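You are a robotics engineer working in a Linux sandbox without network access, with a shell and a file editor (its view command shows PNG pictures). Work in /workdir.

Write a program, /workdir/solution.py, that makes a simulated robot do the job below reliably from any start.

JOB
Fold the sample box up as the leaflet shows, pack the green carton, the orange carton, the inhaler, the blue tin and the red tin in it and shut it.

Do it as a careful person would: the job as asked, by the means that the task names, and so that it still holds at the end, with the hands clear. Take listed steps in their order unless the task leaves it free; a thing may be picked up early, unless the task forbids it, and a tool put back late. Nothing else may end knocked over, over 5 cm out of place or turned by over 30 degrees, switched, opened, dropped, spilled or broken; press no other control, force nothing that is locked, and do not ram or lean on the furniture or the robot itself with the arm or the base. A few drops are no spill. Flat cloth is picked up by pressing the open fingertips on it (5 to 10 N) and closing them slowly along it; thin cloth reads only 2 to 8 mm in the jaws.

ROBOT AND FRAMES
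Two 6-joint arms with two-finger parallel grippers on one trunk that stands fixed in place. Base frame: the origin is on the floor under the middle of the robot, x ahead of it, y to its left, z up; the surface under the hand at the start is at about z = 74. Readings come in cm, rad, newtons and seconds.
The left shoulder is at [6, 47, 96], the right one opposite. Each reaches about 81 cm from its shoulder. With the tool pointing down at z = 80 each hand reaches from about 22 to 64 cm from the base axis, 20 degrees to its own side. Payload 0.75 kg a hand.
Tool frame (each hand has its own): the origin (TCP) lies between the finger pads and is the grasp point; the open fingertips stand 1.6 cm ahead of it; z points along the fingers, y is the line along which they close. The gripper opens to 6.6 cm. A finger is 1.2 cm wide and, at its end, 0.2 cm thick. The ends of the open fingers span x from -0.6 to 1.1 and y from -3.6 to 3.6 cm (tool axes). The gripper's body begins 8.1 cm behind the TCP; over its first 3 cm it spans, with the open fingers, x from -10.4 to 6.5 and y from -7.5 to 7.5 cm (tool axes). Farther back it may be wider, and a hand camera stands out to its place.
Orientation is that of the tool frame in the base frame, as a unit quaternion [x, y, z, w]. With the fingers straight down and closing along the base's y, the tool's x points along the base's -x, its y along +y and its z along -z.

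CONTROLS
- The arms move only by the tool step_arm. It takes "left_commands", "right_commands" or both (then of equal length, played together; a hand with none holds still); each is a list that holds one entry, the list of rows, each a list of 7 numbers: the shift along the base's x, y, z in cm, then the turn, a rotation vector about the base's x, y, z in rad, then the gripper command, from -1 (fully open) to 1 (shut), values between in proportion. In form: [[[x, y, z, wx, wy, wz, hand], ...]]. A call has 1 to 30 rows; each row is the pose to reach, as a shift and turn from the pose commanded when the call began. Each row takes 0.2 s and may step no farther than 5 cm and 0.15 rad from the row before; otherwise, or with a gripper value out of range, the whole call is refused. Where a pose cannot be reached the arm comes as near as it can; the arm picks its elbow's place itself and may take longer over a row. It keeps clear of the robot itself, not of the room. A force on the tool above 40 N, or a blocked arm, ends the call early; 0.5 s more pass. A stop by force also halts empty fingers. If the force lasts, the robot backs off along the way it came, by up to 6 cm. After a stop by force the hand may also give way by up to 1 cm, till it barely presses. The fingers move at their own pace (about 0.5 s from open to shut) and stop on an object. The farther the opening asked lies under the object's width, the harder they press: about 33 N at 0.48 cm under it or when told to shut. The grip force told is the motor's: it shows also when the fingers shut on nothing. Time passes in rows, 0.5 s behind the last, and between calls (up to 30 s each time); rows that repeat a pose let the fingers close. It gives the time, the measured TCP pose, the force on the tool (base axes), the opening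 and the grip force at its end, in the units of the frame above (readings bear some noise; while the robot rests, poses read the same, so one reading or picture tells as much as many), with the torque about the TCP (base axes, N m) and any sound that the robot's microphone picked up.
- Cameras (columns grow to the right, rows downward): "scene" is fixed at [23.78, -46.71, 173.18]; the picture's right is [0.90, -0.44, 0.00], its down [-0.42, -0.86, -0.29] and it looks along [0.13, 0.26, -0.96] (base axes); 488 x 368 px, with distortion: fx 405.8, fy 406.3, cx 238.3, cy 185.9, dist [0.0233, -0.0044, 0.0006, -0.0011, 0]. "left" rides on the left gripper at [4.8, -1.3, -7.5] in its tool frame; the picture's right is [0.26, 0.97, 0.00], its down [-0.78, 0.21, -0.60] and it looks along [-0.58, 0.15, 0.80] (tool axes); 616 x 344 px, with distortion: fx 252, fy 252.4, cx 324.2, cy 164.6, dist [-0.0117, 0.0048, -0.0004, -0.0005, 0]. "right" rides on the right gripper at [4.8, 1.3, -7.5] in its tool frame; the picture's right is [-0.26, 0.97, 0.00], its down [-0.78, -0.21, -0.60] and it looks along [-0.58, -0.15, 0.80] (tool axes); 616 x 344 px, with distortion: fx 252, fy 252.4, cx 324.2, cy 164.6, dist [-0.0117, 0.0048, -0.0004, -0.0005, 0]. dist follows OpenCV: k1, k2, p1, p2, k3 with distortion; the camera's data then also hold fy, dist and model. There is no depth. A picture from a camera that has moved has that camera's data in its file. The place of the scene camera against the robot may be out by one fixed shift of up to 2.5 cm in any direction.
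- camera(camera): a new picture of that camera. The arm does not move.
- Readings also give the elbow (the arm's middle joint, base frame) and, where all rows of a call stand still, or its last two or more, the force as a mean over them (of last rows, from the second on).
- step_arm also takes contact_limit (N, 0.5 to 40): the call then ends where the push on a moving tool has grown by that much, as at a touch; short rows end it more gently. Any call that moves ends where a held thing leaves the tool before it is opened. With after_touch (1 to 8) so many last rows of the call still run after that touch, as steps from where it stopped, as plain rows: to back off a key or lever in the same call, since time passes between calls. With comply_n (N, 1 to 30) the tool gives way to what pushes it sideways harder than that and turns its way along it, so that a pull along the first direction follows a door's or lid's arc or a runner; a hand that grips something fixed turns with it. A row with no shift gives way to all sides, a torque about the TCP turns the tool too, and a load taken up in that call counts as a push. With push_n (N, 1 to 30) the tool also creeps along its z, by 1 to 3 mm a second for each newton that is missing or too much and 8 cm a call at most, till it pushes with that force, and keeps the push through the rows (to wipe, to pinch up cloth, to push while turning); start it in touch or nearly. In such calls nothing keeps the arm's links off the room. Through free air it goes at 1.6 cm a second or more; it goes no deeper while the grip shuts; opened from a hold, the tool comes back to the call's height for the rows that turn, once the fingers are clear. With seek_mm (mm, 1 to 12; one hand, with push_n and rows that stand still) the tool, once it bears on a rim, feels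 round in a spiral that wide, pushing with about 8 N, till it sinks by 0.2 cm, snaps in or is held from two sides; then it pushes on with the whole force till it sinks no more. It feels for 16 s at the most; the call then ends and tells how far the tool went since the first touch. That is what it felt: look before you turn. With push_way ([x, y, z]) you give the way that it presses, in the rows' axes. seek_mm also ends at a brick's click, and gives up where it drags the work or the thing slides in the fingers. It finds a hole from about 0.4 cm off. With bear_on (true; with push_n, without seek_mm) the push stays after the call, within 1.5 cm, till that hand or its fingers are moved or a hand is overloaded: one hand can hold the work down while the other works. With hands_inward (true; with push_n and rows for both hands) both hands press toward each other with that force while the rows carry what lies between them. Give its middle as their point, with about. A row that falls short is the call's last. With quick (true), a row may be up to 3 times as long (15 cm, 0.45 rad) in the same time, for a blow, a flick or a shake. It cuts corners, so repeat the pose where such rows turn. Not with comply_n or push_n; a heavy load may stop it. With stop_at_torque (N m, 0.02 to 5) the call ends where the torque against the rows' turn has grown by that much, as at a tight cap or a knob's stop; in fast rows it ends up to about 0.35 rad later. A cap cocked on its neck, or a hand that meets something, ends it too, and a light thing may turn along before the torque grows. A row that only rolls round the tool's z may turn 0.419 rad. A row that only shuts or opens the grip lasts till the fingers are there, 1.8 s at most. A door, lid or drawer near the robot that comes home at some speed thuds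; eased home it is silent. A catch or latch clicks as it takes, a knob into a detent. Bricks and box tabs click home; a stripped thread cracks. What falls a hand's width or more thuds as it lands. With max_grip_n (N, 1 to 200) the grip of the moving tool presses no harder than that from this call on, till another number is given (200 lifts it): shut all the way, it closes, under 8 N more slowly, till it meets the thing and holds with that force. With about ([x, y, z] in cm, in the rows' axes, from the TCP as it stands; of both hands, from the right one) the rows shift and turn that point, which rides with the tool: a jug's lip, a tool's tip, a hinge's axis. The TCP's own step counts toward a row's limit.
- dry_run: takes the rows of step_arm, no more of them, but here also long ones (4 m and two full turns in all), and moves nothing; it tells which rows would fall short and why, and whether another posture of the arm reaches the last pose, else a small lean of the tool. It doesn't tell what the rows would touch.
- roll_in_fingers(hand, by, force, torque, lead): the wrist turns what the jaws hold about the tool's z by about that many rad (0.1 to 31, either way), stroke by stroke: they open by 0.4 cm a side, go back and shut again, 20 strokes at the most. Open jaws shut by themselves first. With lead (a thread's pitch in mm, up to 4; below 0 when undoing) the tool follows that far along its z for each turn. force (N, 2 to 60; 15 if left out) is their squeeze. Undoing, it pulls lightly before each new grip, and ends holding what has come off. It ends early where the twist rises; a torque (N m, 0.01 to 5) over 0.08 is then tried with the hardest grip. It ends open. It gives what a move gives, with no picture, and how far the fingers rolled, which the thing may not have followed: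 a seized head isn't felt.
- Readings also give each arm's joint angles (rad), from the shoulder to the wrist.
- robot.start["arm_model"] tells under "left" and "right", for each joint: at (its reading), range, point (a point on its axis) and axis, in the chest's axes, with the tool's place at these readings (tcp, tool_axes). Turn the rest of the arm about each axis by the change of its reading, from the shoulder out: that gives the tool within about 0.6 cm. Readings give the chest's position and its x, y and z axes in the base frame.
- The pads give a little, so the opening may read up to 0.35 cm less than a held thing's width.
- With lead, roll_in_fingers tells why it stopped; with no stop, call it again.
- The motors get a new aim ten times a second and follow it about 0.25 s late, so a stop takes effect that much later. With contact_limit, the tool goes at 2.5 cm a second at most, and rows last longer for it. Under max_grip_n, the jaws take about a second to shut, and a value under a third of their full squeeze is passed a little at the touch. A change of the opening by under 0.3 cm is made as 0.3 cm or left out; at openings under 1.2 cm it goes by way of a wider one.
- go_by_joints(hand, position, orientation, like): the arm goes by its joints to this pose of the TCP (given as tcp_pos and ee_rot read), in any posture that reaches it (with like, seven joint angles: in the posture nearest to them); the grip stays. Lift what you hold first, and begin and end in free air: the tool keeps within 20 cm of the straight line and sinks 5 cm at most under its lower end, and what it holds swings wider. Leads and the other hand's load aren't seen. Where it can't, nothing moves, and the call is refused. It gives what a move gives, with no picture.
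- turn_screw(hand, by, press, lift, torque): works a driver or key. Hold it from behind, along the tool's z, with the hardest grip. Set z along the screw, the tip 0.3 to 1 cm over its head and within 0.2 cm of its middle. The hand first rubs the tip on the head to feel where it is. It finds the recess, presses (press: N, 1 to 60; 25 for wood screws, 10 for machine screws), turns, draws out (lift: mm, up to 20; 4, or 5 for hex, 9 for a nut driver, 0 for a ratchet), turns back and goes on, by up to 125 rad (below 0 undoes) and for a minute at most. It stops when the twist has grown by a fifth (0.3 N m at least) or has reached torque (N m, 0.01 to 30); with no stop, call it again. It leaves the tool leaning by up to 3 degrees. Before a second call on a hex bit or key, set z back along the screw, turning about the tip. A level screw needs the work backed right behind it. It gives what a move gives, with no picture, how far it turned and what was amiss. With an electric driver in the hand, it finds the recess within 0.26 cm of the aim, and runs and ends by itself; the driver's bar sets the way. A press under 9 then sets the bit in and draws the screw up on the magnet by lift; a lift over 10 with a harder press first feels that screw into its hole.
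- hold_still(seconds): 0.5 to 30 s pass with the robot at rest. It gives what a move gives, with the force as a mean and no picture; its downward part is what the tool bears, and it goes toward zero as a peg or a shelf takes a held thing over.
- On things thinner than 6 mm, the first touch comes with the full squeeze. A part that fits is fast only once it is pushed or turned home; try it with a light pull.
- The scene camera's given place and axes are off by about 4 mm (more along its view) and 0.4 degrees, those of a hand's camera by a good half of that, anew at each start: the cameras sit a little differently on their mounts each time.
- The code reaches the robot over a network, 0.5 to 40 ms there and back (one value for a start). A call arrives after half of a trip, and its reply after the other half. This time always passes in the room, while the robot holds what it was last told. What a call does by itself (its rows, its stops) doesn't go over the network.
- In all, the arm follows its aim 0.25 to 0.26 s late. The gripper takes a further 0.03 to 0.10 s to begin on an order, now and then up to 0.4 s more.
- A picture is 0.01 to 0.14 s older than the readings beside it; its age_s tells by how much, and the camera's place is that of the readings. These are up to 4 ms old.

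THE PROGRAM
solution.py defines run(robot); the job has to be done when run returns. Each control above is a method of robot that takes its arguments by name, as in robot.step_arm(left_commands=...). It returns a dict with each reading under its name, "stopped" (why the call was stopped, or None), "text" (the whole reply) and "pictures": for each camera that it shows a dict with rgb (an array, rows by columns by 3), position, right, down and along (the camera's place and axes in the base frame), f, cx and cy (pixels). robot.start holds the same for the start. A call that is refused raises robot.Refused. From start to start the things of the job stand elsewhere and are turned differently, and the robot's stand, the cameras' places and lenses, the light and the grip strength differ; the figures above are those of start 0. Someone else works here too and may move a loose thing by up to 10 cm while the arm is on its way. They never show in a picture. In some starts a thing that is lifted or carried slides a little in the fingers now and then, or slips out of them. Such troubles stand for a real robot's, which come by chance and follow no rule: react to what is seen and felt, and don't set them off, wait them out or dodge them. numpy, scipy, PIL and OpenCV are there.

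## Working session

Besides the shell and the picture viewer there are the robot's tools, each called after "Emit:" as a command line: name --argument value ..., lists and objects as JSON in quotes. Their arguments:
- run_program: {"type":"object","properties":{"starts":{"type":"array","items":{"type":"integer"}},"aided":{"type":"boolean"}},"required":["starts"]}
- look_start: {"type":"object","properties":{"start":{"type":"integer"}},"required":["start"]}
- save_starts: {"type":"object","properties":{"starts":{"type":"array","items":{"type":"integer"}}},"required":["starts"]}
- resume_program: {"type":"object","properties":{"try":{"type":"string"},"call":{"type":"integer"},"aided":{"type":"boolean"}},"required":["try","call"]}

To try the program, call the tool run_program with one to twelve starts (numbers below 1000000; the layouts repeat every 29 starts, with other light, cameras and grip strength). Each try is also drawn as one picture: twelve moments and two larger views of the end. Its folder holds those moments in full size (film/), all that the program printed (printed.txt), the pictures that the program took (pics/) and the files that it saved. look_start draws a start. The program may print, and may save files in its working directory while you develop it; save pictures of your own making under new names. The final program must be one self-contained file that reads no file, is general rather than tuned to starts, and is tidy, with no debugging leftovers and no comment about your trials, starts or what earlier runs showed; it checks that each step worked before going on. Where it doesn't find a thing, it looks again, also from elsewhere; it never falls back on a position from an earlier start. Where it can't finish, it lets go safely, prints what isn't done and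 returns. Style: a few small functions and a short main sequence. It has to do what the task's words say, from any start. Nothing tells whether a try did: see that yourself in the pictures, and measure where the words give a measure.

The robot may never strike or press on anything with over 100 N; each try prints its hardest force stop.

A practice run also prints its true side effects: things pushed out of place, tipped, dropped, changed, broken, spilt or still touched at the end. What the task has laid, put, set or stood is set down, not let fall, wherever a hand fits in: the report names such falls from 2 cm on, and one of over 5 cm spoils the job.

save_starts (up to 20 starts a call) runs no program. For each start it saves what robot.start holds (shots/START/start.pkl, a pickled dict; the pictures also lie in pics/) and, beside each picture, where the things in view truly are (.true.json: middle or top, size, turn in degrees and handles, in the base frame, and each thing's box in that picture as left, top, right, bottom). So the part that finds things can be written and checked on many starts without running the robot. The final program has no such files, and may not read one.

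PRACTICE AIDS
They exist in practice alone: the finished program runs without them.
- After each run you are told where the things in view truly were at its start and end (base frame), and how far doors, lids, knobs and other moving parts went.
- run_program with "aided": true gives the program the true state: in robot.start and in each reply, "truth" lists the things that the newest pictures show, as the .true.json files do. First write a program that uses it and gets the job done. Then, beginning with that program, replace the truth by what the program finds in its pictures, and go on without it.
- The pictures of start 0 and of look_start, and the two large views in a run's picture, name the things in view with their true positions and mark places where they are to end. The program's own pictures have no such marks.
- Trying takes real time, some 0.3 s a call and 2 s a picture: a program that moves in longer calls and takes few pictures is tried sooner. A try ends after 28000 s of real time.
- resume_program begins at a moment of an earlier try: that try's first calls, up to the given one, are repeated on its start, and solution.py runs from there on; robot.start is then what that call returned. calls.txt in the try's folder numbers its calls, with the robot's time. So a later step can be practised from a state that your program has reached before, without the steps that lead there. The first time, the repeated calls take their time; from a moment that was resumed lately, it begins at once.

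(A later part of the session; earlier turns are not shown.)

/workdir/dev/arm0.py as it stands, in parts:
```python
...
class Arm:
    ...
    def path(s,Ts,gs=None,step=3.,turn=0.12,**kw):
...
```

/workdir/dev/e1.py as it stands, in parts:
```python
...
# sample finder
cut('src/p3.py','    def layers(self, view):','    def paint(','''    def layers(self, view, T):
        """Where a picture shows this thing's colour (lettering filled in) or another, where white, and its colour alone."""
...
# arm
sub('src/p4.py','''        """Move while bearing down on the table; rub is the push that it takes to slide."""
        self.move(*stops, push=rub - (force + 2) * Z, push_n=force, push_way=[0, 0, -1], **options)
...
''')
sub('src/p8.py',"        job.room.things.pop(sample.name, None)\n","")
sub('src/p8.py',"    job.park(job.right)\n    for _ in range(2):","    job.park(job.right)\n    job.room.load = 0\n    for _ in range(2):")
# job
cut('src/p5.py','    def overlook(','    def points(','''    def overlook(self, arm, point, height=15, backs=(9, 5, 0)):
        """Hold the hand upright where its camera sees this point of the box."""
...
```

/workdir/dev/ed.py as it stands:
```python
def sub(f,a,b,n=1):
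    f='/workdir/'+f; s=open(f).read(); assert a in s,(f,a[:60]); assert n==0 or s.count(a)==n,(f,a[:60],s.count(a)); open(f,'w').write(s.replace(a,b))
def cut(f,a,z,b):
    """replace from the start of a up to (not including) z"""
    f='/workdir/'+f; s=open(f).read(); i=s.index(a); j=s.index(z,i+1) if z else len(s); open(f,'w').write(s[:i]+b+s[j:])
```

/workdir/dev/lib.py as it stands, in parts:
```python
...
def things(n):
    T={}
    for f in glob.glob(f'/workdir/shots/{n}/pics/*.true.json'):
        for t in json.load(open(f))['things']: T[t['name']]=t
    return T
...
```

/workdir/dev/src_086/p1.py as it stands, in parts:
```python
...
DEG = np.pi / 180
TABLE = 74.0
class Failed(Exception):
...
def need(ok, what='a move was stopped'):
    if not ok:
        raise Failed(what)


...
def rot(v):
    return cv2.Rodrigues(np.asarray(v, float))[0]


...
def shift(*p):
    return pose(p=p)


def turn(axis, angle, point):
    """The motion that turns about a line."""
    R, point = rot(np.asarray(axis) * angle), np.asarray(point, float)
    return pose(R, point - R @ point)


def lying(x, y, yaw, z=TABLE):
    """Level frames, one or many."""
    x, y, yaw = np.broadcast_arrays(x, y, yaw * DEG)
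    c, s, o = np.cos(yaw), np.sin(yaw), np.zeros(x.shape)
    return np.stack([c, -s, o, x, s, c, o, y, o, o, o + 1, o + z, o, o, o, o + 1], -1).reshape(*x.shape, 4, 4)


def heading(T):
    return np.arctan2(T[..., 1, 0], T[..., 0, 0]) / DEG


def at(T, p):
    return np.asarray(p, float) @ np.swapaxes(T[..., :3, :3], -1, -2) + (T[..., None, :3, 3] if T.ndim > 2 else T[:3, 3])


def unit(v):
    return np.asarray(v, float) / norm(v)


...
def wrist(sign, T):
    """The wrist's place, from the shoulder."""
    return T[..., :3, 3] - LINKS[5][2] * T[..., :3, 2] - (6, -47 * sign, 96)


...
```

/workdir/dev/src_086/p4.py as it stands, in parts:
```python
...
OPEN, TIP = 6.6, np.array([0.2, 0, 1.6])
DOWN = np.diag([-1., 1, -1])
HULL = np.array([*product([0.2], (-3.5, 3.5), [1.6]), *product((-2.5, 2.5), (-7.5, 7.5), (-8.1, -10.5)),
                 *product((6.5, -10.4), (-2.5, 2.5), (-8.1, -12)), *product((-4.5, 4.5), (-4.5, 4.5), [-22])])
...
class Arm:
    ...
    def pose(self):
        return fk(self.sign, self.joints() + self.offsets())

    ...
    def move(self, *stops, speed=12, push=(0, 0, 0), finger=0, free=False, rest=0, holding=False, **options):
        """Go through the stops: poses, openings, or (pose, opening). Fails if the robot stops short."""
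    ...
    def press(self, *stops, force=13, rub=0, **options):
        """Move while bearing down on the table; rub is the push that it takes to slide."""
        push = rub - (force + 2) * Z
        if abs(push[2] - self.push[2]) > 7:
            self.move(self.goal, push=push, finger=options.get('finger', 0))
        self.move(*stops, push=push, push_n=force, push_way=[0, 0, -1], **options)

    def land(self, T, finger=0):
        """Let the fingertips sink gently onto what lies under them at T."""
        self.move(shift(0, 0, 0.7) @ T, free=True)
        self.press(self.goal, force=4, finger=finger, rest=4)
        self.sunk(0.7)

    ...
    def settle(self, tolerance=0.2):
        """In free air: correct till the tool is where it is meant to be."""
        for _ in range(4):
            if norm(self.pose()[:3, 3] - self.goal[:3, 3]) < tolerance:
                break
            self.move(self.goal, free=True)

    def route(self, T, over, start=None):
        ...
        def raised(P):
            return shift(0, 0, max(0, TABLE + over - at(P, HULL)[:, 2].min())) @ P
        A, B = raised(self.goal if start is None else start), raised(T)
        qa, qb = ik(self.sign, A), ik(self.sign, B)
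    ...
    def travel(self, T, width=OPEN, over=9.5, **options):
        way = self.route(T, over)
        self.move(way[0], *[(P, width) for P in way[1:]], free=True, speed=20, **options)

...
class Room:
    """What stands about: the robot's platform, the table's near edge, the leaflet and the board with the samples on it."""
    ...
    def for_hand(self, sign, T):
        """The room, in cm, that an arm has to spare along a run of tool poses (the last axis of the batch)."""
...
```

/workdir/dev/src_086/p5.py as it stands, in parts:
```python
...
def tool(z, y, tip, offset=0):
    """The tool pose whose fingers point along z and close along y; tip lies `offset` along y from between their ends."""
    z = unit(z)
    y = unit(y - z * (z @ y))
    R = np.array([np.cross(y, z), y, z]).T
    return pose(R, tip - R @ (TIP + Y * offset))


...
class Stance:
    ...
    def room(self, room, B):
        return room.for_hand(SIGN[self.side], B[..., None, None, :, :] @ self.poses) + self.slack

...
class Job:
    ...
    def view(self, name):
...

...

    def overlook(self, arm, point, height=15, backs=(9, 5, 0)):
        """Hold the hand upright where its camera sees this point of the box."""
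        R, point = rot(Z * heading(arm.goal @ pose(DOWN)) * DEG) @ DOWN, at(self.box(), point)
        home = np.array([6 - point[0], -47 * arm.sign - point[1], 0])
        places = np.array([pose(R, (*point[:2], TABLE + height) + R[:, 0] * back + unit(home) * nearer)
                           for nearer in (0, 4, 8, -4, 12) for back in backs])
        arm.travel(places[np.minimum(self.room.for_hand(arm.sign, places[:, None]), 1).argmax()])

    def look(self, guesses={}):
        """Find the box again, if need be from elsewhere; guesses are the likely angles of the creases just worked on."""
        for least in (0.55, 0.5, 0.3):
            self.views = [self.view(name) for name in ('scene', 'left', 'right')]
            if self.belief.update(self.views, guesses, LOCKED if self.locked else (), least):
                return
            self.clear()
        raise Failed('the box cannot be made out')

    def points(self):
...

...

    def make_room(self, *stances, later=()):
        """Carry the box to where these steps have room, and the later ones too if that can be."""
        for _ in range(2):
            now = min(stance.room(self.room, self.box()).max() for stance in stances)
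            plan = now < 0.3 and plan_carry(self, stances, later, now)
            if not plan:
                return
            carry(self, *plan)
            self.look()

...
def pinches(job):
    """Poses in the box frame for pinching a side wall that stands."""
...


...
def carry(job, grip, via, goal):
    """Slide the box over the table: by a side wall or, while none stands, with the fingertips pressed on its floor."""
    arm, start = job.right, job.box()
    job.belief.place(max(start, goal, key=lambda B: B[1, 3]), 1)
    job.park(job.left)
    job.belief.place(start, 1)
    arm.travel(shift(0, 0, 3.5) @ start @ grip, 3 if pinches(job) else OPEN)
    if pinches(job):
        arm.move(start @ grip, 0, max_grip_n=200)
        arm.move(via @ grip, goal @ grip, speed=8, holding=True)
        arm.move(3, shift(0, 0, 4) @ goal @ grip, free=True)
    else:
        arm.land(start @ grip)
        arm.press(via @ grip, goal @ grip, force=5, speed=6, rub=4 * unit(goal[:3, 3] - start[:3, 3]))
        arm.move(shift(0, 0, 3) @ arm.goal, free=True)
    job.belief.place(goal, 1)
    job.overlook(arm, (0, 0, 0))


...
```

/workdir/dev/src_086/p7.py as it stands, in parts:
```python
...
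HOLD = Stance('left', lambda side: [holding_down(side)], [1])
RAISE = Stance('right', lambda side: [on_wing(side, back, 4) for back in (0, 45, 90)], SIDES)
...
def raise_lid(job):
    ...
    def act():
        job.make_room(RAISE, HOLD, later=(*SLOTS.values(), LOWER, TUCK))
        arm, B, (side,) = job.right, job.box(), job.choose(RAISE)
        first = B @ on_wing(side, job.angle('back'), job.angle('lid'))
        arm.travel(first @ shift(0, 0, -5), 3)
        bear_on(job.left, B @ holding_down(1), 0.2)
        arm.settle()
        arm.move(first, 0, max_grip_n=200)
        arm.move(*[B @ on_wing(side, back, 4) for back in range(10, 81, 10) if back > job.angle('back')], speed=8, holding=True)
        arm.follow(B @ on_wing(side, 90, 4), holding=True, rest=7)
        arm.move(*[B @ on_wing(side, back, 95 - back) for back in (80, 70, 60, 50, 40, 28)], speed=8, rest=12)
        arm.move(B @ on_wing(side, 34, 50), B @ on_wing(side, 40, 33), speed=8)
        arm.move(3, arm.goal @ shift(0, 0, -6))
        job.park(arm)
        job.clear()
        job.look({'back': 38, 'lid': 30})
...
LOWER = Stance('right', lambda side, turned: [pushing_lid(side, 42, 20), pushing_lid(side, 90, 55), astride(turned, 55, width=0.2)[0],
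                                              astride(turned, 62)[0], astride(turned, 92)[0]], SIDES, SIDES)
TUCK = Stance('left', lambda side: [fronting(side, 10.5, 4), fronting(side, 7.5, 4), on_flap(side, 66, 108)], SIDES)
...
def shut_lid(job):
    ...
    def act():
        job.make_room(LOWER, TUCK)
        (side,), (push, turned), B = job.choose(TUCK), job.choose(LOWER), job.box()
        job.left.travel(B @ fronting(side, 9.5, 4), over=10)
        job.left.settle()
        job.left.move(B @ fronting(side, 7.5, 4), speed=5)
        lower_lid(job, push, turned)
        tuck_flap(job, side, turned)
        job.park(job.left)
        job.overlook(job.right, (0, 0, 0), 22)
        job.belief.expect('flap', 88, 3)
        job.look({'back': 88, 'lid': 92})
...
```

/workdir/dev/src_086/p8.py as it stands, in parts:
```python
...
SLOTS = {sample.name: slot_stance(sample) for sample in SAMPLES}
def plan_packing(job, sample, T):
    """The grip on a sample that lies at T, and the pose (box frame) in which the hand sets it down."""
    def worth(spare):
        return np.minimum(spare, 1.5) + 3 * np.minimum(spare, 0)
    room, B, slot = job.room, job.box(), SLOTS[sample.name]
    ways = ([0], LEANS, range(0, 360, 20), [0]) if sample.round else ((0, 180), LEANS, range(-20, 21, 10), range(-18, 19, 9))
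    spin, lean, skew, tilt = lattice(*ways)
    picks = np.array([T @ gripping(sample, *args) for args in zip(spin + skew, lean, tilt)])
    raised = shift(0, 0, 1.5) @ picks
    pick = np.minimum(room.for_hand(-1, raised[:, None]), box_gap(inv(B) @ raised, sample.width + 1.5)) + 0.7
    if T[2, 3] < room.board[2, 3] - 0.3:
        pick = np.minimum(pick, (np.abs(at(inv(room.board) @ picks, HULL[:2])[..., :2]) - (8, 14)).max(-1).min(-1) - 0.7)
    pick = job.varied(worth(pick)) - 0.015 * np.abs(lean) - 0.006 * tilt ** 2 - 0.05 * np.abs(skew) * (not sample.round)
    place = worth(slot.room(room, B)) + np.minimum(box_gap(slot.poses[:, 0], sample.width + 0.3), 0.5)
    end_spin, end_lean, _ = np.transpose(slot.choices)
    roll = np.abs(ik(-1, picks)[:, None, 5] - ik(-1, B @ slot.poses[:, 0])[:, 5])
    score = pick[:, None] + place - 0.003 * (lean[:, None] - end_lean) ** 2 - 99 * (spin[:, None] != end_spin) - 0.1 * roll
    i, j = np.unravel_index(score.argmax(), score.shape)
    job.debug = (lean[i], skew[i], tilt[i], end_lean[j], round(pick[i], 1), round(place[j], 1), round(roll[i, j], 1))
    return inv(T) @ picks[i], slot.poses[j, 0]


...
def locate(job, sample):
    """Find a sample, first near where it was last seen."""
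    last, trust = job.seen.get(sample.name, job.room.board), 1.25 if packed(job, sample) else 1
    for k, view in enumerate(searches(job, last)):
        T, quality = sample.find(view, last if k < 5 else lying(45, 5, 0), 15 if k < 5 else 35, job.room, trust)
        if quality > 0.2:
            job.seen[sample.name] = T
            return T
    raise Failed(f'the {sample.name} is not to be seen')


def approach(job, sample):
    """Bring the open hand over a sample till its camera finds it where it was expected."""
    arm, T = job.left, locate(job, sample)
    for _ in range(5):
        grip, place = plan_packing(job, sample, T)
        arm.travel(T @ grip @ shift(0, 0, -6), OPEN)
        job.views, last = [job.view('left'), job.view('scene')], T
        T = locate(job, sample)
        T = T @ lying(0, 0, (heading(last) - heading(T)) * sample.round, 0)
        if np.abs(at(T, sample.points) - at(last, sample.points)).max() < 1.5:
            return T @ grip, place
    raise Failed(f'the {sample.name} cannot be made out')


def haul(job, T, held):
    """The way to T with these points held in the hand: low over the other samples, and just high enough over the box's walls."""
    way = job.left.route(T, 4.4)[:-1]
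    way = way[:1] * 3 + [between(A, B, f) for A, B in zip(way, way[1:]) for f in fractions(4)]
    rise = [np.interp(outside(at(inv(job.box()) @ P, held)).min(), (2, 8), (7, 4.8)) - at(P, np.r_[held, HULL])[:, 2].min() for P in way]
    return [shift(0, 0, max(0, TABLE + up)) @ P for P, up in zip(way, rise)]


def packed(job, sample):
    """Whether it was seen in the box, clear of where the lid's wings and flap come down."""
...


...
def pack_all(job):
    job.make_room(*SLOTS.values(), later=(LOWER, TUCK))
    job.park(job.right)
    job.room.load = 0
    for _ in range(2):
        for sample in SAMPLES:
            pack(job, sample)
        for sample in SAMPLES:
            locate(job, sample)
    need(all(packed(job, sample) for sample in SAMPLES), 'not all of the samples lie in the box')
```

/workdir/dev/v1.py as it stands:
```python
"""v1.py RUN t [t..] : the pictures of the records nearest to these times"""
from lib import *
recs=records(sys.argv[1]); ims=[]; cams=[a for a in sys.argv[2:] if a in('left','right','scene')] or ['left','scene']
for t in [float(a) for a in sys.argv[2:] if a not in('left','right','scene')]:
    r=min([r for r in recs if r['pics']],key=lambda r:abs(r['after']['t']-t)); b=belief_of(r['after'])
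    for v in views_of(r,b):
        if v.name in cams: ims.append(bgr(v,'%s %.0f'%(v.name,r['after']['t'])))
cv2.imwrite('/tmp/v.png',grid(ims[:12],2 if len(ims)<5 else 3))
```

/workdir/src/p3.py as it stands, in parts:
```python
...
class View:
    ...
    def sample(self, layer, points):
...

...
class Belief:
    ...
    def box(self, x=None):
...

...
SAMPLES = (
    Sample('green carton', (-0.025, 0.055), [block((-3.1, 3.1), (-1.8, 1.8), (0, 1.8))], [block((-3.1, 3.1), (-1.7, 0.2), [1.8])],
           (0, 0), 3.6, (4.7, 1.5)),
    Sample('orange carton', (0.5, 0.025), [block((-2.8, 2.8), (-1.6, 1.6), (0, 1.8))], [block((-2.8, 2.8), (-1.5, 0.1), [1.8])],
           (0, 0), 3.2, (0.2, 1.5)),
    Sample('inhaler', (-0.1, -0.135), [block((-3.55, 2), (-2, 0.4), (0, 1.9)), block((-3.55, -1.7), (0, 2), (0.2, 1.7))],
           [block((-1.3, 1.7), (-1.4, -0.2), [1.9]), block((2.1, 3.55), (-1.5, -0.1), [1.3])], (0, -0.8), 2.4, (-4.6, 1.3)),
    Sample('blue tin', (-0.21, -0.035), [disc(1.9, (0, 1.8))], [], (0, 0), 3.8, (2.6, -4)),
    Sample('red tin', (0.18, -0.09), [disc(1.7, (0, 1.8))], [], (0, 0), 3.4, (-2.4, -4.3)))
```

```bash
cd /workdir; python - <<'EOF'
import sys; sys.path.insert(0,'dev')
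from ed import *
f='src/p3.py'
sub(f,"(4.7, 1.5)","(4.7, 1.7)"); sub(f,"(0.2, 1.5)","(0.2, 1.7)"); sub(f,"(-4.6, 1.3)","(-4.6, 1.4)")
sub(f,"(2.6, -4))","(3.3, -4.2))"); sub(f,"(-2.4, -4.3)","(-1.4, -4.7)")
f='src/p4.py'
sub(f,'''            return shift(0, 0, max(0, TABLE + over - at(P, HULL)[:, 2].min())) @ P
''','''            P = shift(0, 0, max(0, TABLE + over - at(P, HULL)[:, 2].min())) @ P
            return shift(*wrist(self.sign, P) * min(0, 58.8 / norm(wrist(self.sign, P)) - 1)) @ P
''')
f='src/p5.py'
cut(f,"    def overlook(self","    def look(self",'''    def overlook(self, arm, point, height=15, backs=(9, 5, 0)):
        """Hold the hand, as upright as it can reach, where its camera sees this point of the box."""
        R, point = rot(Z * heading(arm.goal @ pose(DOWN)) * DEG) @ DOWN, at(self.box(), point)
        axis = unit((point[1] + 47 * arm.sign, 6 - point[0], 0))
        places = np.array([turn(axis, lean * DEG, point) @ pose(R, (*point[:2], TABLE + height) + R[:, 0] * back)
                           for lean in (0, 7, 14, -7, 21) for back in backs])
        arm.travel(places[np.minimum(self.room.for_hand(arm.sign, places[:, None]), 1).argmax()])

''')
sub(f,"def make_room(self, *stances, later=()):","def make_room(self, *stances, later=(), least=0.3):")
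sub(f,"plan = now < 0.3 and","plan = now < least and")
sub(f,"3 if pinches(job) else OPEN)\n","3 if pinches(job) else OPEN, max(9.5, job.points()[:, 2].max() - TABLE + 4))\n")
f='src/p7.py'
sub(f,"        job.make_room(RAISE, HOLD, later=(*SLOTS.values(), LOWER, TUCK))\n","        job.make_room(RAISE, HOLD, LOWER, TUCK, *SLOTS.values())\n        job.make_room(RAISE, HOLD, later=(LOWER, TUCK, *SLOTS.values()))\n")
sub(f,"job.make_room(LOWER, TUCK)","job.make_room(LOWER, TUCK, least=-1)")
f='src/p8.py'
sub(f,"range(-18, 19, 9))","(-9, 0, 9))")
sub(f,"if quality > 0.2:","if quality > 0.24:")
cut(f,"def approach(","def haul(",'''def turn_nearer(arm, sample, T):
    """Press on a sample that lies too far off to be gripped, and slide it nearer while turning its end to the arm."""
    top = at(T, (*sample.grip, 1.8))
    out = np.arctan2(top[1] - 47, top[0] - 6) / DEG
    askew, width = (heading(T) - out) % 180 - 90, 1 if sample.round else 4.6
    way = [lying(*top[:2], out, top[2]) @ lying(-1.5 * f, np.copysign(3.5 * f, askew), askew + f * (np.copysign(48, askew) - askew), 0)
           @ tool((1, 0, -0.85), Y, Z * 0.5) for f in np.linspace(0, 1, 6)]
    arm.travel(shift(0, 0, 3) @ way[0], width, over=6)
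    arm.settle()
    arm.land(way[0])
    arm.press(*way, force=5, speed=4, rub=3 * unit(way[-1][:3, 3] - way[0][:3, 3]), rest=2)
    arm.move(shift(0, 0, 4) @ arm.goal, free=True)


def approach(job, sample):
    """Bring the open hand over a sample till its camera finds it where it was expected."""
    arm, T = job.left, locate(job, sample)
    for _ in range(5):
        need(not packed(job, sample))
        grip, place = plan_packing(job, sample, T)
        reached = norm(wrist(-1, T @ grip)) < 59.3
        if reached:
            arm.travel(T @ grip @ shift(0, 0, -6), OPEN)
        else:
            turn_nearer(arm, sample, T)
        job.views, last = [job.view('left'), job.view('scene')], T
        T = locate(job, sample)
        T = T @ lying(0, 0, (heading(last) - heading(T)) * sample.round, 0)
        if reached and np.abs(at(T, sample.points) - at(last, sample.points)).max() < 1.5:
            return T @ grip, place
    raise Failed(f'the {sample.name} cannot be made out')


''')
sub(f,"job.make_room(*SLOTS.values(), later=(LOWER, TUCK))","job.make_room(*SLOTS.values(), later=(LOWER, TUCK), least=-1)")
sub(f,'''        for sample in SAMPLES:
            locate(job, sample)
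''','''        for sample in SAMPLES:
            with suppress(Failed):
                locate(job, sample)
''')
EOF
cd dev; cat > g2.py <<'EOF'
from lib import *
LAY=pickle.load(open('/workdir/dev/lay.pkl','rb'))
class J: pass
for n in range(29):
    B,L,L2,D=LAY[n]; job=J(); job.room=Room(); job.room.leaflet=L; job.room.board=shift(0,0,0.9)@D; job.room.load=0; job.room.edge=15
    job.box=lambda:lying(31,-12,0); job.varied=lambda s:s; s='%2d'%n
    for sm in SAMPLES:
        t=things(n)[sm.name]; T=lying(*t['centre'][:2],t['yaw'],74.9)
        g,p=plan_packing(job,sm,T); w=norm(wrist(-1,T@g))
        s+=' | %3d %3d %2d %4.1f %4.1f w%.1f%s'%(job.debug[0],job.debug[1]*(not sm.round),job.debug[2],job.debug[4],job.debug[5],w,'*' if w>58 else ' ')
    print(s)
EOF
python g2.py
```

```text
 0 | -20   0  0  1.2  1.1 w56.3  |  20   0  0  1.2  2.0 w55.9  | -10   0  0  1.4  2.0 w43.9  | -30   0  0  1.0  0.1 w34.6  | -30   0  0  1.0  1.4 w31.4 
 1 |  10   0  0  1.4  1.3 w57.1  |  20   0  0  1.2  2.0 w53.0  | -10   0  0  1.4  2.0 w41.0  | -30   0  0  1.0  0.1 w31.9  | -30   0  0  1.0  1.4 w32.0 
 2 | -30 -10 -9  0.1  1.1 w57.9  | -20   0  0  1.2  2.0 w56.4  | -10   0  0  1.4  2.0 w49.8  | -30   0  0  1.0  0.1 w38.0  | -30   0  0  1.0  1.4 w35.6 
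 3 |  20   0  0  1.2  1.3 w39.8  | -20   0  0  1.2  2.0 w45.8  | -10   0  0  1.4  2.0 w54.0  | -30   0  0  1.0  0.1 w52.7  | -30   0  0  1.0  1.4 w49.6 
 4 |  20   0  0  1.2  1.3 w36.1  |  20   0  0  1.2  2.0 w34.0  |  10   0  0  1.4  2.0 w44.5  | -20   0  0  1.2  0.1 w30.4  | -30   0  0  1.0  1.4 w36.4 
 5 |  20   0  0  1.2  1.3 w46.5  | -20   0  0  1.2  2.0 w42.8  |  10   0  0  1.4  2.0 w49.3  | -20   0  0  1.2  0.1 w33.2  | -30   0  0  1.0  1.4 w37.5 
 6 |  20   0  0  1.2  1.3 w49.8  | -20   0  0  1.2  2.0 w49.2  |   0   0  0  1.5  2.0 w56.5  | -30   0  0  1.0  0.1 w43.0  | -30   0  0  1.0  1.4 w50.4 
 7 |  20   0 -9  0.7  1.3 w57.1  |  20   0  0  1.2  2.0 w53.6  | -10   0  0  1.4  2.0 w47.4  | -30   0  0  1.0  0.1 w32.6  | -30   0  0  1.0  1.4 w33.9 
 8 | -20   0  0  1.2  1.1 w58.2* |  20   0  0  1.2  2.0 w56.5  | -10   0  0  1.4  2.0 w45.2  | -30   0  0  1.0  0.1 w33.6  | -30   0  0  1.0  1.4 w31.6 
 9 | -20   0  0  1.2  1.1 w53.9  |  20   0  0  1.2  2.0 w55.7  | -10   0  0  1.4  2.0 w42.9  | -30   0  0  1.0  0.1 w34.4  | -30   0  0  1.0  1.4 w32.9 
10 |  10   0  0  1.3  1.3 w58.3* |  20   0  0  1.2  2.0 w52.6  | -10   0  0  1.4  2.0 w43.4  | -20   0  0  1.2  0.1 w31.9  | -30   0  0  1.0  1.4 w32.5 
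11 |  20   0  0  1.2  1.3 w42.4  |  20   0  0  1.2  2.0 w46.7  | -10   0  0  1.4  2.0 w50.0  | -30   0  0  1.0  0.1 w41.1  | -30   0  0  1.0  1.4 w44.9 
12 | -20   0  0  1.2  1.1 w34.4  | -20   0  0  1.2  2.0 w35.1  |  10   0  0  1.4  2.0 w47.7  | -30   0  0  1.0  0.1 w34.5  | -30   0  0  1.0  1.4 w39.9 
13 | -20   0  0  1.2  1.1 w33.0  | -20   0  0  1.2  2.0 w34.1  | -10   0  0  1.4  2.0 w39.6  | -30   0  0  1.0  0.1 w39.3  | -30   0  0  1.0  1.4 w34.6 
14 |  20   0  0  1.2  1.3 w49.9  | -20   0  0  1.2  2.0 w46.0  |  10   0  0  1.4  2.0 w52.2  | -20   0  0  1.2  0.1 w36.0  | -30   0  0  1.0  1.4 w40.3 
15 |  20   0  0  1.2  1.3 w38.4  | -20   0  0  1.2  2.0 w43.6  | -10   0  0  1.4  2.0 w51.3  | -30   0  0  1.0  0.1 w50.9  | -30   0  0  1.0  1.4 w46.9 
16 |  20   0  0  1.2  1.3 w45.9  | -20   0  0  1.2  2.0 w40.6  | -10   0  0  1.4  2.0 w42.7  | -30   0  0  1.0  0.1 w28.7  | -30   0  0  1.0  1.4 w33.7 
17 |  20   0  0  1.2  1.3 w46.5  |  20   0  0  1.2  2.0 w50.7  |  10   0  0  1.4  2.0 w54.3  | -30   0  0  1.0  0.1 w45.2  | -30   0  0  1.0  1.4 w50.0 
18 |  20   0  0  1.2  1.3 w48.4  |  20   0  0  1.2  2.0 w42.2  | -10   0  0  1.4  2.0 w32.2  | -30   0  0  1.0  0.1 w26.0  | -30   0  0 -0.9  1.4 w35.7 
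19 |  20   0  0  1.2  1.3 w56.8  | -20   0  0  1.2  2.0 w48.2  |   0   0  0  1.4  2.0 w58.4* | -30   0  0  1.0  0.1 w49.8  | -30   0  0  1.0  1.4 w55.6 
20 |  20   0  0  1.2  1.3 w40.7  | -20   0  0  1.2  2.0 w46.2  | -10   0  0  1.4  2.0 w54.1  | -30   0  0  1.0  0.1 w53.5  | -30   0  0  1.0  1.4 w49.9 
21 | -30 -20 -9 -12.1  1.1 w62.1* | -20   0 -9  0.6  2.0 w58.4* | -10   0  0  1.4  2.0 w54.1  | -30   0  0  1.0  0.1 w39.7  | -30   0  0  1.0  1.4 w38.6 
22 |  20   0  0  1.2  1.3 w41.7  | -20   0  0  1.2  2.0 w39.0  |  10   0  0  1.4  2.0 w47.6  | -20   0  0  1.2  0.1 w32.3  | -30   0  0  1.0  1.4 w37.5 
23 | -20   0  0  1.2  1.1 w49.1  | -20   0  0  1.2  2.0 w51.4  |  10   0  0  1.4  2.0 w57.9  | -30   0  0  1.0  0.1 w51.1  | -30   0  0  1.0  1.4 w57.2 
24 | -30   0  0  1.0  1.1 w55.9  | -20   0  0  1.2  2.0 w56.8  | -10   0  0  1.4  2.0 w58.2* | -30   0  0  1.0  0.1 w55.3  | -30   0  0  1.0  1.4 w48.6 
25 |  30  10 -9 -0.2  1.3 w58.6* | -20   0  0  1.2  2.0 w57.8  | -10   0  0  1.4  2.0 w56.5  | -30   0  0  1.0  0.1 w38.4  | -30   0  0  1.0  1.4 w41.9 
26 |  20   0  0  1.2  1.3 w56.4  | -20   0  0  1.2  2.0 w47.0  |   0   0  0  1.5  2.0 w57.4  | -30   0  0  1.0  0.1 w48.0  | -30   0  0  1.0  1.4 w54.3 
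27 |  20   0  0  1.2  1.3 w40.2  | -20   0  0  1.2  2.0 w46.6  | -10   0  0  1.4  2.0 w54.8  | -30   0  0  1.0  0.1 w53.4  | -30   0  0  1.0  1.4 w51.0 
28 | -20   0  0  1.2  1.1 w35.2  |  20   0  0  1.2  2.0 w35.1  | -10   0  0  1.4  2.0 w40.1  | -30   0  0  1.0  0.1 w39.9  | -30   0  0  1.0  1.4 w33.8 
```

```bash
cd /workdir; python - <<'EOF'
import sys; sys.path.insert(0,'dev')
from ed import *
f='src/p3.py'
sub(f,"(3.3, -4.2))","(2.7, -4.1))"); sub(f,"(-1.4, -4.7)","(-1.8, -4.7)")
f='src/p8.py'
sub(f,"- 0.006 * tilt ** 2 - 0.05 * np.abs(skew) * (not sample.round)\n","- 0.008 * tilt ** 2 - 0.04 * np.abs(skew) * (not sample.round)\n    pick -= 0.25 * np.maximum(norm(wrist(-1, picks), axis=1) - 56.5, 0)\n")
EOF
cd dev; python g2.py | cut -c1-150; cd ..; python dev/at.py 086_start21 1119; python dev/build.py resume=086_start21 first=5; python dev/mock2.py 21 x 2>&1 | tail -3;  python dev/build.py; python dev/mock2.py 21 x | sed -n '/== raise/,$p' | cut -c1-170 | head -40
```

```text
 0 | -20   0  0  1.2  1.1 w56.3  |  20   0  0  1.2  2.0 w55.9  | -10   0  0  1.4  2.0 w43.9  | -30   0  0  1.0  0.5 w34.6  | -30   0  0  1.0  1.6 w31.
 1 | -20   0  0  1.2  1.1 w53.3  |  20   0  0  1.2  2.0 w53.0  | -10   0  0  1.4  2.0 w41.0  | -30   0  0  1.0  0.5 w31.9  | -30   0  0  1.0  1.6 w32.
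 2 | -20 -20 -9 -0.6  1.1 w58.0  | -20   0  0  1.2  2.0 w56.4  | -10   0  0  1.4  2.0 w49.8  | -30   0  0  1.0  0.5 w38.0  | -30   0  0  1.0  1.6 w35.
 3 |  20   0  0  1.2  1.3 w39.8  | -20   0  0  1.2  2.0 w45.8  | -10   0  0  1.4  2.0 w54.0  | -30   0  0  1.0  0.5 w52.7  | -30   0  0  1.0  1.6 w49.
 4 |  20   0  0  1.2  1.3 w36.1  |  20   0  0  1.2  2.0 w34.0  |  10   0  0  1.4  2.0 w44.5  | -20   0  0  1.2  0.5 w30.4  | -30   0  0  1.0  1.6 w36.
 5 |  20   0  0  1.2  1.3 w46.5  | -20   0  0  1.2  2.0 w42.8  |  10   0  0  1.4  2.0 w49.3  | -20   0  0  1.2  0.5 w33.2  | -30   0  0  1.0  1.6 w37.
 6 |  20   0  0  1.2  1.3 w49.8  | -20   0  0  1.2  2.0 w49.2  |   0   0  0  1.5  2.0 w56.5  | -30   0  0  1.0  0.5 w43.0  | -30   0  0  1.0  1.6 w50.
 7 |  20   0 -9  0.4  1.3 w57.1  |  20   0  0  1.2  2.0 w53.6  | -10   0  0  1.4  2.0 w47.4  | -30   0  0  1.0  0.5 w32.6  | -30   0  0  1.0  1.6 w33.
 8 | -20   0  0  0.8  1.1 w58.2* |  20   0  0  1.2  2.0 w56.5  | -10   0  0  1.4  2.0 w45.2  | -30   0  0  1.0  0.5 w33.6  | -30   0  0  1.0  1.6 w31.
 9 | -20   0  0  1.2  1.1 w53.9  |  20   0  0  1.2  2.0 w55.7  | -10   0  0  1.4  2.0 w42.9  | -30   0  0  1.0  0.5 w34.4  | -30   0  0  1.0  1.6 w32.
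10 | -20   0  0  0.9  1.1 w57.6  |  20   0  0  1.2  2.0 w52.6  | -10   0  0  1.4  2.0 w43.4  | -30   0  0  1.0  0.5 w31.1  | -30   0  0  1.0  1.6 w32.
11 |  20   0  0  1.2  1.3 w42.4  |  20   0  0  1.2  2.0 w46.7  | -10   0  0  1.4  2.0 w50.0  | -30   0  0  1.0  0.5 w41.1  | -30   0  0  1.0  1.6 w44.
12 | -20   0  0  1.2  1.1 w34.4  | -20   0  0  1.2  2.0 w35.1  |  10   0  0  1.4  2.0 w47.7  | -30   0  0  1.0  0.5 w34.5  | -30   0  0  1.0  1.6 w39.
13 | -20   0  0  1.2  1.1 w33.0  | -20   0  0  1.2  2.0 w34.1  | -10   0  0  1.4  2.0 w39.6  | -30   0  0  1.0  0.5 w39.3  | -30   0  0  1.0  1.6 w34.
14 |  20   0  0  1.2  1.3 w49.9  | -20   0  0  1.2  2.0 w46.0  |  10   0  0  1.4  2.0 w52.2  | -20   0  0  1.2  0.5 w36.0  | -30   0  0  1.0  1.6 w40.
15 |  20   0  0  1.2  1.3 w38.4  | -20   0  0  1.2  2.0 w43.6  | -10   0  0  1.4  2.0 w51.3  | -30   0  0  1.0  0.5 w50.9  | -30   0  0  1.0  1.6 w46.
16 |  20   0  0  1.2  1.3 w45.9  | -20   0  0  1.2  2.0 w40.6  | -10   0  0  1.4  2.0 w42.7  | -30   0  0  1.0  0.5 w28.7  | -30   0  0  1.0  1.6 w33.
17 |  20   0  0  1.2  1.3 w46.5  |  20   0  0  1.2  2.0 w50.7  |  10   0  0  1.4  2.0 w54.3  | -30   0  0  1.0  0.5 w45.2  | -30   0  0  1.0  1.6 w50.
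18 |  20   0  0  1.2  1.3 w48.4  |  20   0  0  1.2  2.0 w42.2  | -10   0  0  1.4  2.0 w32.2  | -30   0  0  1.0  0.5 w26.0  | -30   0  0 -0.9  1.6 w35.
19 | -20   0  0  1.2  1.1 w44.4  | -20   0  0  1.2  2.0 w48.2  |   0   0  0  0.9  2.0 w58.4* | -30   0  0  1.0  0.5 w49.8  | -30   0  0  1.0  1.6 w55.
20 |  20   0  0  1.2  1.3 w40.7  | -20   0  0  1.2  2.0 w46.2  | -10   0  0  1.4  2.0 w54.1  | -30   0  0  1.0  0.5 w53.5  | -30   0  0  1.0  1.6 w49.
21 | -30 -20 -9 -13.4  1.1 w62.1* | -20 -10 -9 -0.1  2.0 w57.3  | -10   0  0  1.4  2.0 w54.1  | -30   0  0  1.0  0.5 w39.7  | -30   0  0  1.0  1.6 w38
22 |  20   0  0  1.2  1.3 w41.7  | -20   0  0  1.2  2.0 w39.0  |  10   0  0  1.4  2.0 w47.6  | -20   0  0  1.2  0.5 w32.3  | -30   0  0  1.0  1.6 w37.
23 | -20   0  0  1.2  1.1 w49.1  | -20   0  0  1.2  2.0 w51.4  |  10   0  0  1.0  2.0 w57.9  | -30   0  0  1.0  0.5 w51.1  | -30   0  0  0.9  1.6 w57.
24 | -30   0  0  1.0  1.1 w55.9  | -20   0  0  1.1  2.0 w56.8  | -20   0  0  1.2  2.0 w54.8  | -30   0  0  1.0  0.5 w55.3  | -30   0  0  1.0  1.6 w48.
25 |  30  20 -9 -0.6  1.3 w57.5  |  20   0  0  0.9  2.0 w57.7  | -10   0  0  1.4  2.0 w56.5  | -30   0  0  1.0  0.5 w38.4  | -30   0  0  1.0  1.6 w41.
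26 |  20   0  0  1.2  1.3 w56.4  | -20   0  0  1.2  2.0 w47.0  |   0   0  0  1.3  2.0 w57.1  | -30   0  0  1.0  0.5 w48.0  | -30   0  0  1.0  1.6 w54.
27 |  20   0  0  1.2  1.3 w40.2  | -20   0  0  1.2  2.0 w46.6  | -10   0  0  1.4  2.0 w54.8  | -30   0  0  1.0  0.5 w53.4  | -30   0  0  1.0  1.6 w51.
28 | -20   0  0  1.2  1.1 w35.2  |  20   0  0  1.2  2.0 w35.1  | -10   0  0  1.4  2.0 w40.1  | -30   0  0  1.0  0.5 w39.9  | -30   0  0  1.0  1.6 w33.
086_start21 []
1908 lines
call 7 right LIMIT [1.14 1.16 0.2  0.06 1.78 0.11] travel overlook
call 8 right LIMIT [ 1.    0.92  0.2   0.08  2.01 -0.11] travel park
8 calls
1908 lines
== raise the lid 652
> spread_ear 1
look 669.9 (40.0 -9.0 0.0) front=90 top=82 inner=97 flap=52 FS=90 FFE=90 FBE=86 FW=97 NS=90 NFE=90 NBE=72 NW=97 | 0.00
> spread_ear -1
look 686.0 (40.0 -9.0 0.0) front=90 top=82 inner=97 flap=52 FS=90 FFE=90 FBE=86 FW=97 NS=90 NFE=90 NBE=86 NW=97 | 0.00
> carry (30.0 -12.0 -5.0)
look 697.6 (30.0 -12.0 -5.0) front=90 top=82 inner=97 flap=52 FS=90 FFE=90 FBE=86 FW=97 NS=90 NFE=90 NBE=86 NW=97 | 0.00
> bear_on 
look 752.5 (30.0 -12.0 -5.0) front=90 top=82 inner=97 back=38 lid=30 flap=52 FS=90 FFE=90 FBE=86 FW=97 NS=90 NFE=90 NBE=86 NW=97 | 0.00
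== pack the samples 753
  locate 754.2 green carton (64.5 11.3 -127.0) in box (32.3 26.2 -122.0)
  locate 766.7 green carton (64.5 11.3 -127.0) in box (32.3 26.2 -122.0)
  locate 778.4 green carton (64.5 11.3 -127.0) in box (32.3 26.2 -122.0)
  locate 790.1 green carton (64.5 11.3 -127.0) in box (32.3 26.2 -122.0)
  locate 801.8 green carton (64.5 11.3 -127.0) in box (32.3 26.2 -122.0)
  locate 813.5 green carton (64.5 11.3 -127.0) in box (32.3 26.2 -122.0)
look 816.4 (30.0 -12.0 -5.0) front=90 top=82 inner=97 back=38 lid=30 flap=52 FS=90 FFE=90 FBE=86 FW=97 NS=90 NFE=90 NBE=86 NW=97 | 0.00
  locate 816.4 green carton (64.5 11.3 -127.0) in box (32.3 26.2 -122.0)
  locate 828.1 green carton (64.5 11.3 -127.0) in box (32.3 26.2 -122.0)
  locate 839.8 green carton (64.5 11.3 -127.0) in box (32.3 26.2 -122.0)
  locate 851.5 green carton (64.5 11.3 -127.0) in box (32.3 26.2 -122.0)
  locate 863.2 green carton (64.5 11.3 -127.0) in box (32.3 26.2 -122.0)
  locate 874.9 green carton (64.5 11.3 -127.0) in box (32.3 26.2 -122.0)
look 877.8 (30.0 -12.0 -5.0) front=90 top=82 inner=97 back=38 lid=30 flap=52 FS=90 FFE=90 FBE=86 FW=97 NS=90 NFE=90 NBE=86 NW=97 | 0.00
  locate 877.8 green carton (64.5 11.3 -127.0) in box (32.3 26.2 -122.0)
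  locate 889.5 green carton (64.5 11.3 -127.0) in box (32.3 26.2 -122.0)
  locate 901.2 green carton (64.5 11.3 -127.0) in box (32.3 26.2 -122.0)
  locate 912.9 green carton (64.5 11.3 -127.0) in box (32.3 26.2 -122.0)
  locate 924.6 green carton (64.5 11.3 -127.0) in box (32.3 26.2 -122.0)
  locate 936.3 green carton (64.5 11.3 -127.0) in box (32.3 26.2 -122.0)
look 939.2 (30.0 -12.0 -5.0) front=90 top=82 inner=97 back=38 lid=30 flap=52 FS=90 FFE=90 FBE=86 FW=97 NS=90 NFE=90 NBE=86 NW=97 | 0.00
  locate 939.2 green carton (64.5 11.3 -127.0) in box (32.3 26.2 -122.0)
  locate 950.9 green carton (64.5 11.3 -127.0) in box (32.3 26.2 -122.0)
  locate 962.6 green carton (64.5 11.3 -127.0) in box (32.3 26.2 -122.0)
  locate 974.3 green carton (64.5 11.3 -127.0) in box (32.3 26.2 -122.0)
  locate 986.0 green carton (64.5 11.3 -127.0) in box (32.3 26.2 -122.0)
  locate 997.7 green carton (64.5 11.3 -127.0) in box (32.3 26.2 -122.0)
look 1000.6 (30.0 -12.0 -5.0) front=90 top=82 inner=97 back=38 lid=30 flap=52 FS=90 FFE=90 FBE=86 FW=97 NS=90 NFE=90 NBE=86 NW=97 | 0.00
  locate 1000.6 green carton (64.5 11.3 -127.0) in box (32.3 26.2 -122.0)
  locate 1012.3 green carton (64.5 11.3 -127.0) in box (32.3 26.2 -122.0)
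```

```bash
cd /workdir; python - <<'EOF'
import sys; sys.path.insert(0,'dev')
from ed import *
sub('src/p7.py',"        job.make_room(RAISE, HOLD, LOWER, TUCK, *SLOTS.values())\n        job.make_room(RAISE, HOLD, later=(LOWER, TUCK, *SLOTS.values()))\n","        job.make_room(RAISE, HOLD, later=(LOWER, TUCK, *SLOTS.values()))\n        job.make_room(RAISE, HOLD, LOWER, TUCK, *SLOTS.values(), least=0)\n")
from lib import *
LAY=pickle.load(open('/workdir/dev/lay.pkl','rb'))
B,L,L2,D=LAY[21]; room=Room(); room.leaflet=L; room.board=shift(0,0,0.9)@D; room.edge=15
for b in ((31,-12,0),(30,-12,-5),(30.6,-12.7,7.3),(30.5,-12.3,-2),(31.5,-12.5,2),(32,-12,10),(30.2,-11.3,-0.6)):
    print(b,[round(s.room(room,lying(*b)).max(),1) for s in (RAISE,HOLD,LOWER,TUCK,*SLOTS.values())])
EOF
grep -c . runs/086_start21/calls.txt; grep -n ' 111[6-9]\.\| 112[0-2]\.' runs/086_start21/calls.txt | cut -c1-100; cat dev/at.py
```

```text
(31, -12, 0) [np.float64(1.5), np.float64(1.7), np.float64(4.5), np.float64(4.5), np.float64(1.6), np.float64(4.3), np.float64(1.6), np.float64(0.6), np.float64(1.1)]
(30, -12, -5) [np.float64(1.5), np.float64(0.8), np.float64(1.4), np.float64(4.6), np.float64(1.4), np.float64(4.3), np.float64(1.0), np.float64(1.0), np.float64(1.4)]
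(30.6, -12.7, 7.3) [np.float64(2.4), np.float64(0.7), np.float64(5.6), np.float64(1.5), np.float64(2.2), np.float64(4.1), np.float64(0.6), np.float64(-0.1), np.float64(0.6)]
(30.5, -12.3, -2) [np.float64(1.7), np.float64(1.2), np.float64(3.2), np.float64(4.4), np.float64(1.4), np.float64(4.2), np.float64(1.2), np.float64(0.5), np.float64(1.0)]
(31.5, -12.5, 2) [np.float64(1.7), np.float64(1.8), np.float64(5.4), np.float64(4.0), np.float64(1.3), np.float64(4.1), np.float64(1.9), np.float64(-0.2), np.float64(0.4)]
(32, -12, 10) [np.float64(1.1), np.float64(1.7), np.float64(6.8), np.float64(2.0), np.float64(2.4), np.float64(4.5), np.float64(1.6), np.float64(-0.0), np.float64(0.7)]
(30.2, -11.3, -0.6) [np.float64(1.3), np.float64(0.9), np.float64(3.4), np.float64(3.8), np.float64(2.4), np.float64(4.8), np.float64(0.9), np.float64(1.5), np.float64(1.9)]
805
721:721 1117.6 s step_arm
722:722 1119.3 s step_arm
723:723 1119.4 s camera
724:724 1119.5 s camera
725:725 1119.6 s camera
726:726 1122.2 s step_arm
import sys,glob
d=glob.glob('/workdir/runs/%s*'%sys.argv[1])[0]; t=float(sys.argv[2])
L=[l.split() for l in open(d+'/calls.txt')]; c=[l for l in L if abs(float(l[1])-t)<0.11 and l[3]=='camera']
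print(d.split('/')[-1],c[-3:])
```

```bash
cd /workdir; python - <<'EOF'
import sys; sys.path.insert(0,'dev')
from ed import *
sub('src/p3.py',"(2.7, -4.1))","(2.3, -4.1))"); sub('src/p3.py',"(-1.8, -4.7)","(-2.1, -4.8)")
sub('src/p7.py',"*SLOTS.values(), least=0)","*SLOTS.values(), least=-0.1)")
EOF
python dev/build.py resume=086_start21 first=5
```

```text
1908 lines
```

Emit:
resume_program --try "086_start21" --call 725 --aided true

```text
start 21: the program ran to its end; ended at 1415 s after 239 calls; force stops 5, the hardest at 46 N; side effects: none; picture: runs/087_start21/film.png
truly, at the start (base frame, cm): sample box middle [36.7, -21.5, 74.1], turned 178.0 degrees; green carton middle [64.5, 11.3, 75.8], turned -127.0 degrees; sample box inside top [36.7, -21.7, 74.3], turned 178.0 degrees; orange carton middle [59.2, 15.2, 75.8], turned -127.0 degrees; inhaler middle [53.5, 18.9, 75.8], turned -127.0 degrees; blue tin middle [50.5, 26.3, 75.8], turned -127.0 degrees; red tin middle [46.1, 20.3, 75.8], turned -127.0 degrees; sample box front wall middle [37.0, -11.9, 74.1], turned to -0.0 degrees (shut 90.0, open 0.0); sample box wall top middle [37.1, -9.1, 74.1], turned to -0.0 degrees (shut 90.0, open 0.0); sample box inner wall middle [37.2, -6.3, 74.1], turned to -0.0 degrees (shut 90.0, open 0.0); sample box right front ear middle [25.4, -11.4, 74.1], turned to -0.0 degrees (shut 90.0, open 0.0); sample box right side middle [25.1, -21.1, 74.1], turned to -0.0 degrees (shut 90.0, open 0.0); sample box left front ear middle [48.6, -12.1, 74.1], turned to -0.0 degrees (shut 90.0, open 0.0); sample box left side middle [48.4, -21.8, 74.1], turned to 0.0 degrees (shut 90.0, open 0.0); sample box back wall middle [36.5, -31.1, 74.1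], turned to -0.0 degrees (shut 90.0, open 0.0); sample box right back ear middle [24.9, -30.7, 74.1], turned to 0.0 degrees (shut 90.0, open 0.0)
truly, at the end (base frame, cm): sample box middle [30.2, -11.3, 74.1], turned 179.0 degrees; green carton middle [64.6, 11.4, 75.8], turned -127.0 degrees; sample box inside top [30.2, -11.5, 74.3], turned 179.0 degrees; orange carton middle [59.2, 15.2, 75.8], turned -127.0 degrees; inhaler middle [53.5, 18.9, 75.8], turned -127.0 degrees; blue tin middle [50.5, 26.3, 75.8], turned -127.0 degrees; red tin middle [46.1, 20.3, 75.8], turned -127.0 degrees; sample box lid flap middle [30.0, -25.7, 91.4], turned to 60.3 degrees (shut 90.0, open 0.0); sample board middle [55.9, 17.7, 74.4], turned -127.0 degrees; sample box lid middle [30.0, -24.6, 83.6], turned to 26.2 degrees (shut 90.0, open 0.0); sample box left lid wing middle [38.7, -23.0, 84.6], turned to 89.9 degrees (shut 90.0, open 0.0); sample box right lid wing middle [21.6, -22.9, 84.6], turned to 97.9 degrees (shut 90.0, open 0.0); sample box back wall middle [30.1, -20.3, 75.8], turned to 42.2 degrees (shut 90.0, open 0.0); sample box left back ear middle [36.5, -18.4, 76.6], turned to 85.4 degrees (shut 90.0, open 0.0); sample box left side middle [39.4, -11.4, 76.6], turned to 89.1 degrees (shut 90.0, open 0.0); sample box right back ear middle [23.6, -18.1, 76.6], turned to 90.1 degrees (shut 90.0, open 0.0)
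truly, parts that move: sample box front wall turns from 90 (shut) to 0 (open) degrees: -0 at the start, -8.5 to 95.9 on the way, 89.4 at the end; sample box wall top turns from 90 (shut) to 0 (open) degrees: -0 at the start, -0 to 142.1 on the way, 84.8 at the end; sample box inner wall turns from 90 (shut) to 0 (open) degrees: -0 at the start, -0.9 to 105.3 on the way, 94.4 at the end; sample box right front ear turns from 90 (shut) to 0 (open) degrees: -0 at the start, -6.2 to 128.9 on the way, 89.6 at the end; sample box right side turns from 90 (shut) to 0 (open) degrees: -0 at the start, -0 to 138 on the way, 88.9 at the end; sample box left front ear turns from 90 (shut) to 0 (open) degrees: -0 at the start, -16.1 to 124.8 on the way, 89.6 at the end; sample box left side turns from 90 (shut) to 0 (open) degrees: 0 at the start, 0 to 141.8 on the way, 89.1 at the end; sample box back wall turns from 90 (shut) to 0 (open) degrees: -0 at the start, -6.2 to 88.8 on the way, 42.2 at the end
```

```bash
cd /workdir; cut -c1-170 runs/087_start21/log.txt | head -20; cd dev; python cl.py 087_start21 1119 1150 | cut -c1-110;  python v1.py 087_start21 1122 1135 1150 left
```

```text
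resumed 086_start21 0.3 1119.3 1119.6 5
== pack the samples 1120
  locate 1124.0 green carton (64.8 12.2 -123.0) in box (34.0 23.5 -123.0) off (-0.9 -0.4 4.0) z 75.8 tilt 0
  locate 1135.2 green carton (65.2 11.8 -133.0) in box (34.5 23.0 -133.0) off (-0.8 0.3 -6.0) z 75.8 tilt 0
  locate 1146.4 green carton (65.2 12.0 -125.0) in box (34.5 23.2 -125.0) off (-1.0 0.2 2.0) z 75.8 tilt 0
  locate 1156.3 green carton (65.0 12.0 -125.0) in box (34.3 23.2 -125.0) off (-0.9 -0.0 2.0) z 75.8 tilt 0
  locate 1167.0 green carton (65.0 12.0 -125.0) in box (34.3 23.2 -125.0) off (-0.9 -0.0 2.0) z 75.8 tilt 0
  locate 1178.2 green carton (65.0 12.0 -125.0) in box (34.3 23.2 -125.0) off (-0.9 -0.0 2.0) z 75.8 tilt 0
look 1182.0 (30.8 -11.2 -0.2) off (0.6 0.1 0.4) front=89 top=85(-3) inner=94(+3) back=42 lid=26 flap=60(-3) FS=89 FFE=90 FBE=85 FW=90 NS=89 NFE=90 NBE=90 NW=98(+8)* | 0.9
  locate 1182.0 green carton (65.2 12.0 -125.0) in box (34.4 23.4 -124.8) off (-1.0 0.2 2.0) z 75.8 tilt 0
  locate 1192.3 green carton (65.2 12.0 -125.0) in box (34.4 23.4 -124.8) off (-1.0 0.2 2.0) z 75.8 tilt 0
  locate 1202.0 green carton (65.2 12.0 -125.0) in box (34.4 23.4 -124.8) off (-1.0 0.2 2.0) z 75.8 tilt 0
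  locate 1212.6 green carton (65.0 12.0 -125.0) in box (34.2 23.4 -124.8) off (-0.9 -0.0 2.0) z 75.8 tilt 0
  locate 1223.9 green carton (65.2 12.0 -125.0) in box (34.4 23.4 -124.8) off (-1.0 0.2 2.0) z 75.8 tilt 0
  locate 1234.4 green carton (65.2 12.0 -125.0) in box (34.4 23.4 -124.8) off (-1.0 0.2 2.0) z 75.8 tilt 0
look 1238.5 (30.8 -11.2 -0.2) off (0.6 0.1 0.3) front=89 top=85(-3) inner=94(+3) back=42 lid=26(-3) flap=60(-4) FS=89 FFE=90 FBE=85 FW=90 NS=89 NFE=90 NBE=90 NW=98(+8)* |
  locate 1238.5 green carton (65.2 12.0 -125.0) in box (34.4 23.4 -124.8) off (-1.0 0.2 2.0) z 75.8 tilt 0
  locate 1248.9 green carton (65.0 11.8 -127.0) in box (34.1 23.1 -126.8) off (-0.7 0.1 0.0) z 75.8 tilt 0
  locate 1259.5 green carton (65.0 11.8 -127.0) in box (34.1 23.1 -126.8) off (-0.7 0.1 0.0) z 75.8 tilt 0
  locate 1269.9 green carton (65.2 12.0 -125.0) in box (34.4 23.4 -124.8) off (-1.0 0.2 2.0) z 75.8 tilt 0
1121.4 r travel n6  (5.6 -30.6 25.4) (-1.0 -30.0 25.4) w6.57 g0 F(-5 -1 -3) [30.2 -11.3 -0.6 t0] front=89 top=
1124.0 l travel n10  (22.0 36.9 20.3) (28.5 38.1 20.3) w6.57 g0 F(-15 7 -4) [30.2 -11.3 -0.6 t0] FS=89 
1127.8 l travel n14  (32.6 21.4 6.3) (35.1 25.2 6.3) w4.55 g0 F(-9 4 4) [30.2 -11.3 -0.6 t0]  
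1128.6 l settle n1  (32.8 21.6 6.2) (35.3 25.5 6.2) w4.55 g0 F(-9 4 4) [30.2 -11.3 -0.6 t0]  
1129.3 l land n1  (32.8 21.6 3.9) (35.3 25.5 3.9) w4.55 g0 F(-9 2 5) [30.2 -11.3 -0.6 t0]  
1130.9 l press n5 push=4 (32.6 21.5 3.2) (35.1 25.3 3.2) w4.55 g0 F(-1 1 11) [30.2 -11.3 -0.6 t0]  
1134.1 l press n13 push=5 (27.6 20.2 3.2) (32.1 21.0 3.2) w4.55 g0 F(-12 4 9) [30.2 -11.3 -0.6 t0]  
1135.2 l turn_nea n3  (28.5 20.8 7.7) (33.0 21.7 7.6) w4.55 g0 F(4 -3 -6) [30.2 -11.3 -0.6 t0]  
1138.4 l travel n10  (33.1 21.3 6.9) (36.2 24.6 6.9) w4.55 g0 F(11 -3 -8) [30.2 -11.3 -0.6 t0]  
1139.1 l settle n1  (33.0 21.3 6.4) (36.1 24.6 6.4) w4.55 g0 F(1 -0 2) [30.2 -11.3 -0.6 t0]  
1139.9 l settle n1  (32.9 21.3 6.2) (36.0 24.7 6.2) w4.55 g0 F(-10 4 4) [30.2 -11.3 -0.6 t0]  
1140.6 l land n1  (33.0 21.4 4.0) (36.1 24.7 4.0) w4.55 g0 F(-8 2 6) [30.2 -11.3 -0.6 t0]  
1142.1 l press n5 push=4 (32.7 21.3 3.0) (35.9 24.6 3.0) w4.55 g0 F(-0 -1 9) [30.2 -11.3 -0.6 t0]  
1145.3 l press n13 push=5 (28.2 19.9 3.2) (32.7 20.6 3.1) w4.55 g0 F(-8 3 8) [30.2 -11.3 -0.6 t0]  
1146.4 l turn_nea n3  (29.2 20.3 8.3) (33.6 21.2 8.3) w4.55 g0 F(18 -7 -4) [30.2 -11.3 -0.6 t0]  
1149.6 l travel n10  (33.3 21.3 6.3) (35.9 25.0 6.3) w4.55 g0 F(13 -5 -7) [30.2 -11.3 -0.6 t0]  
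```

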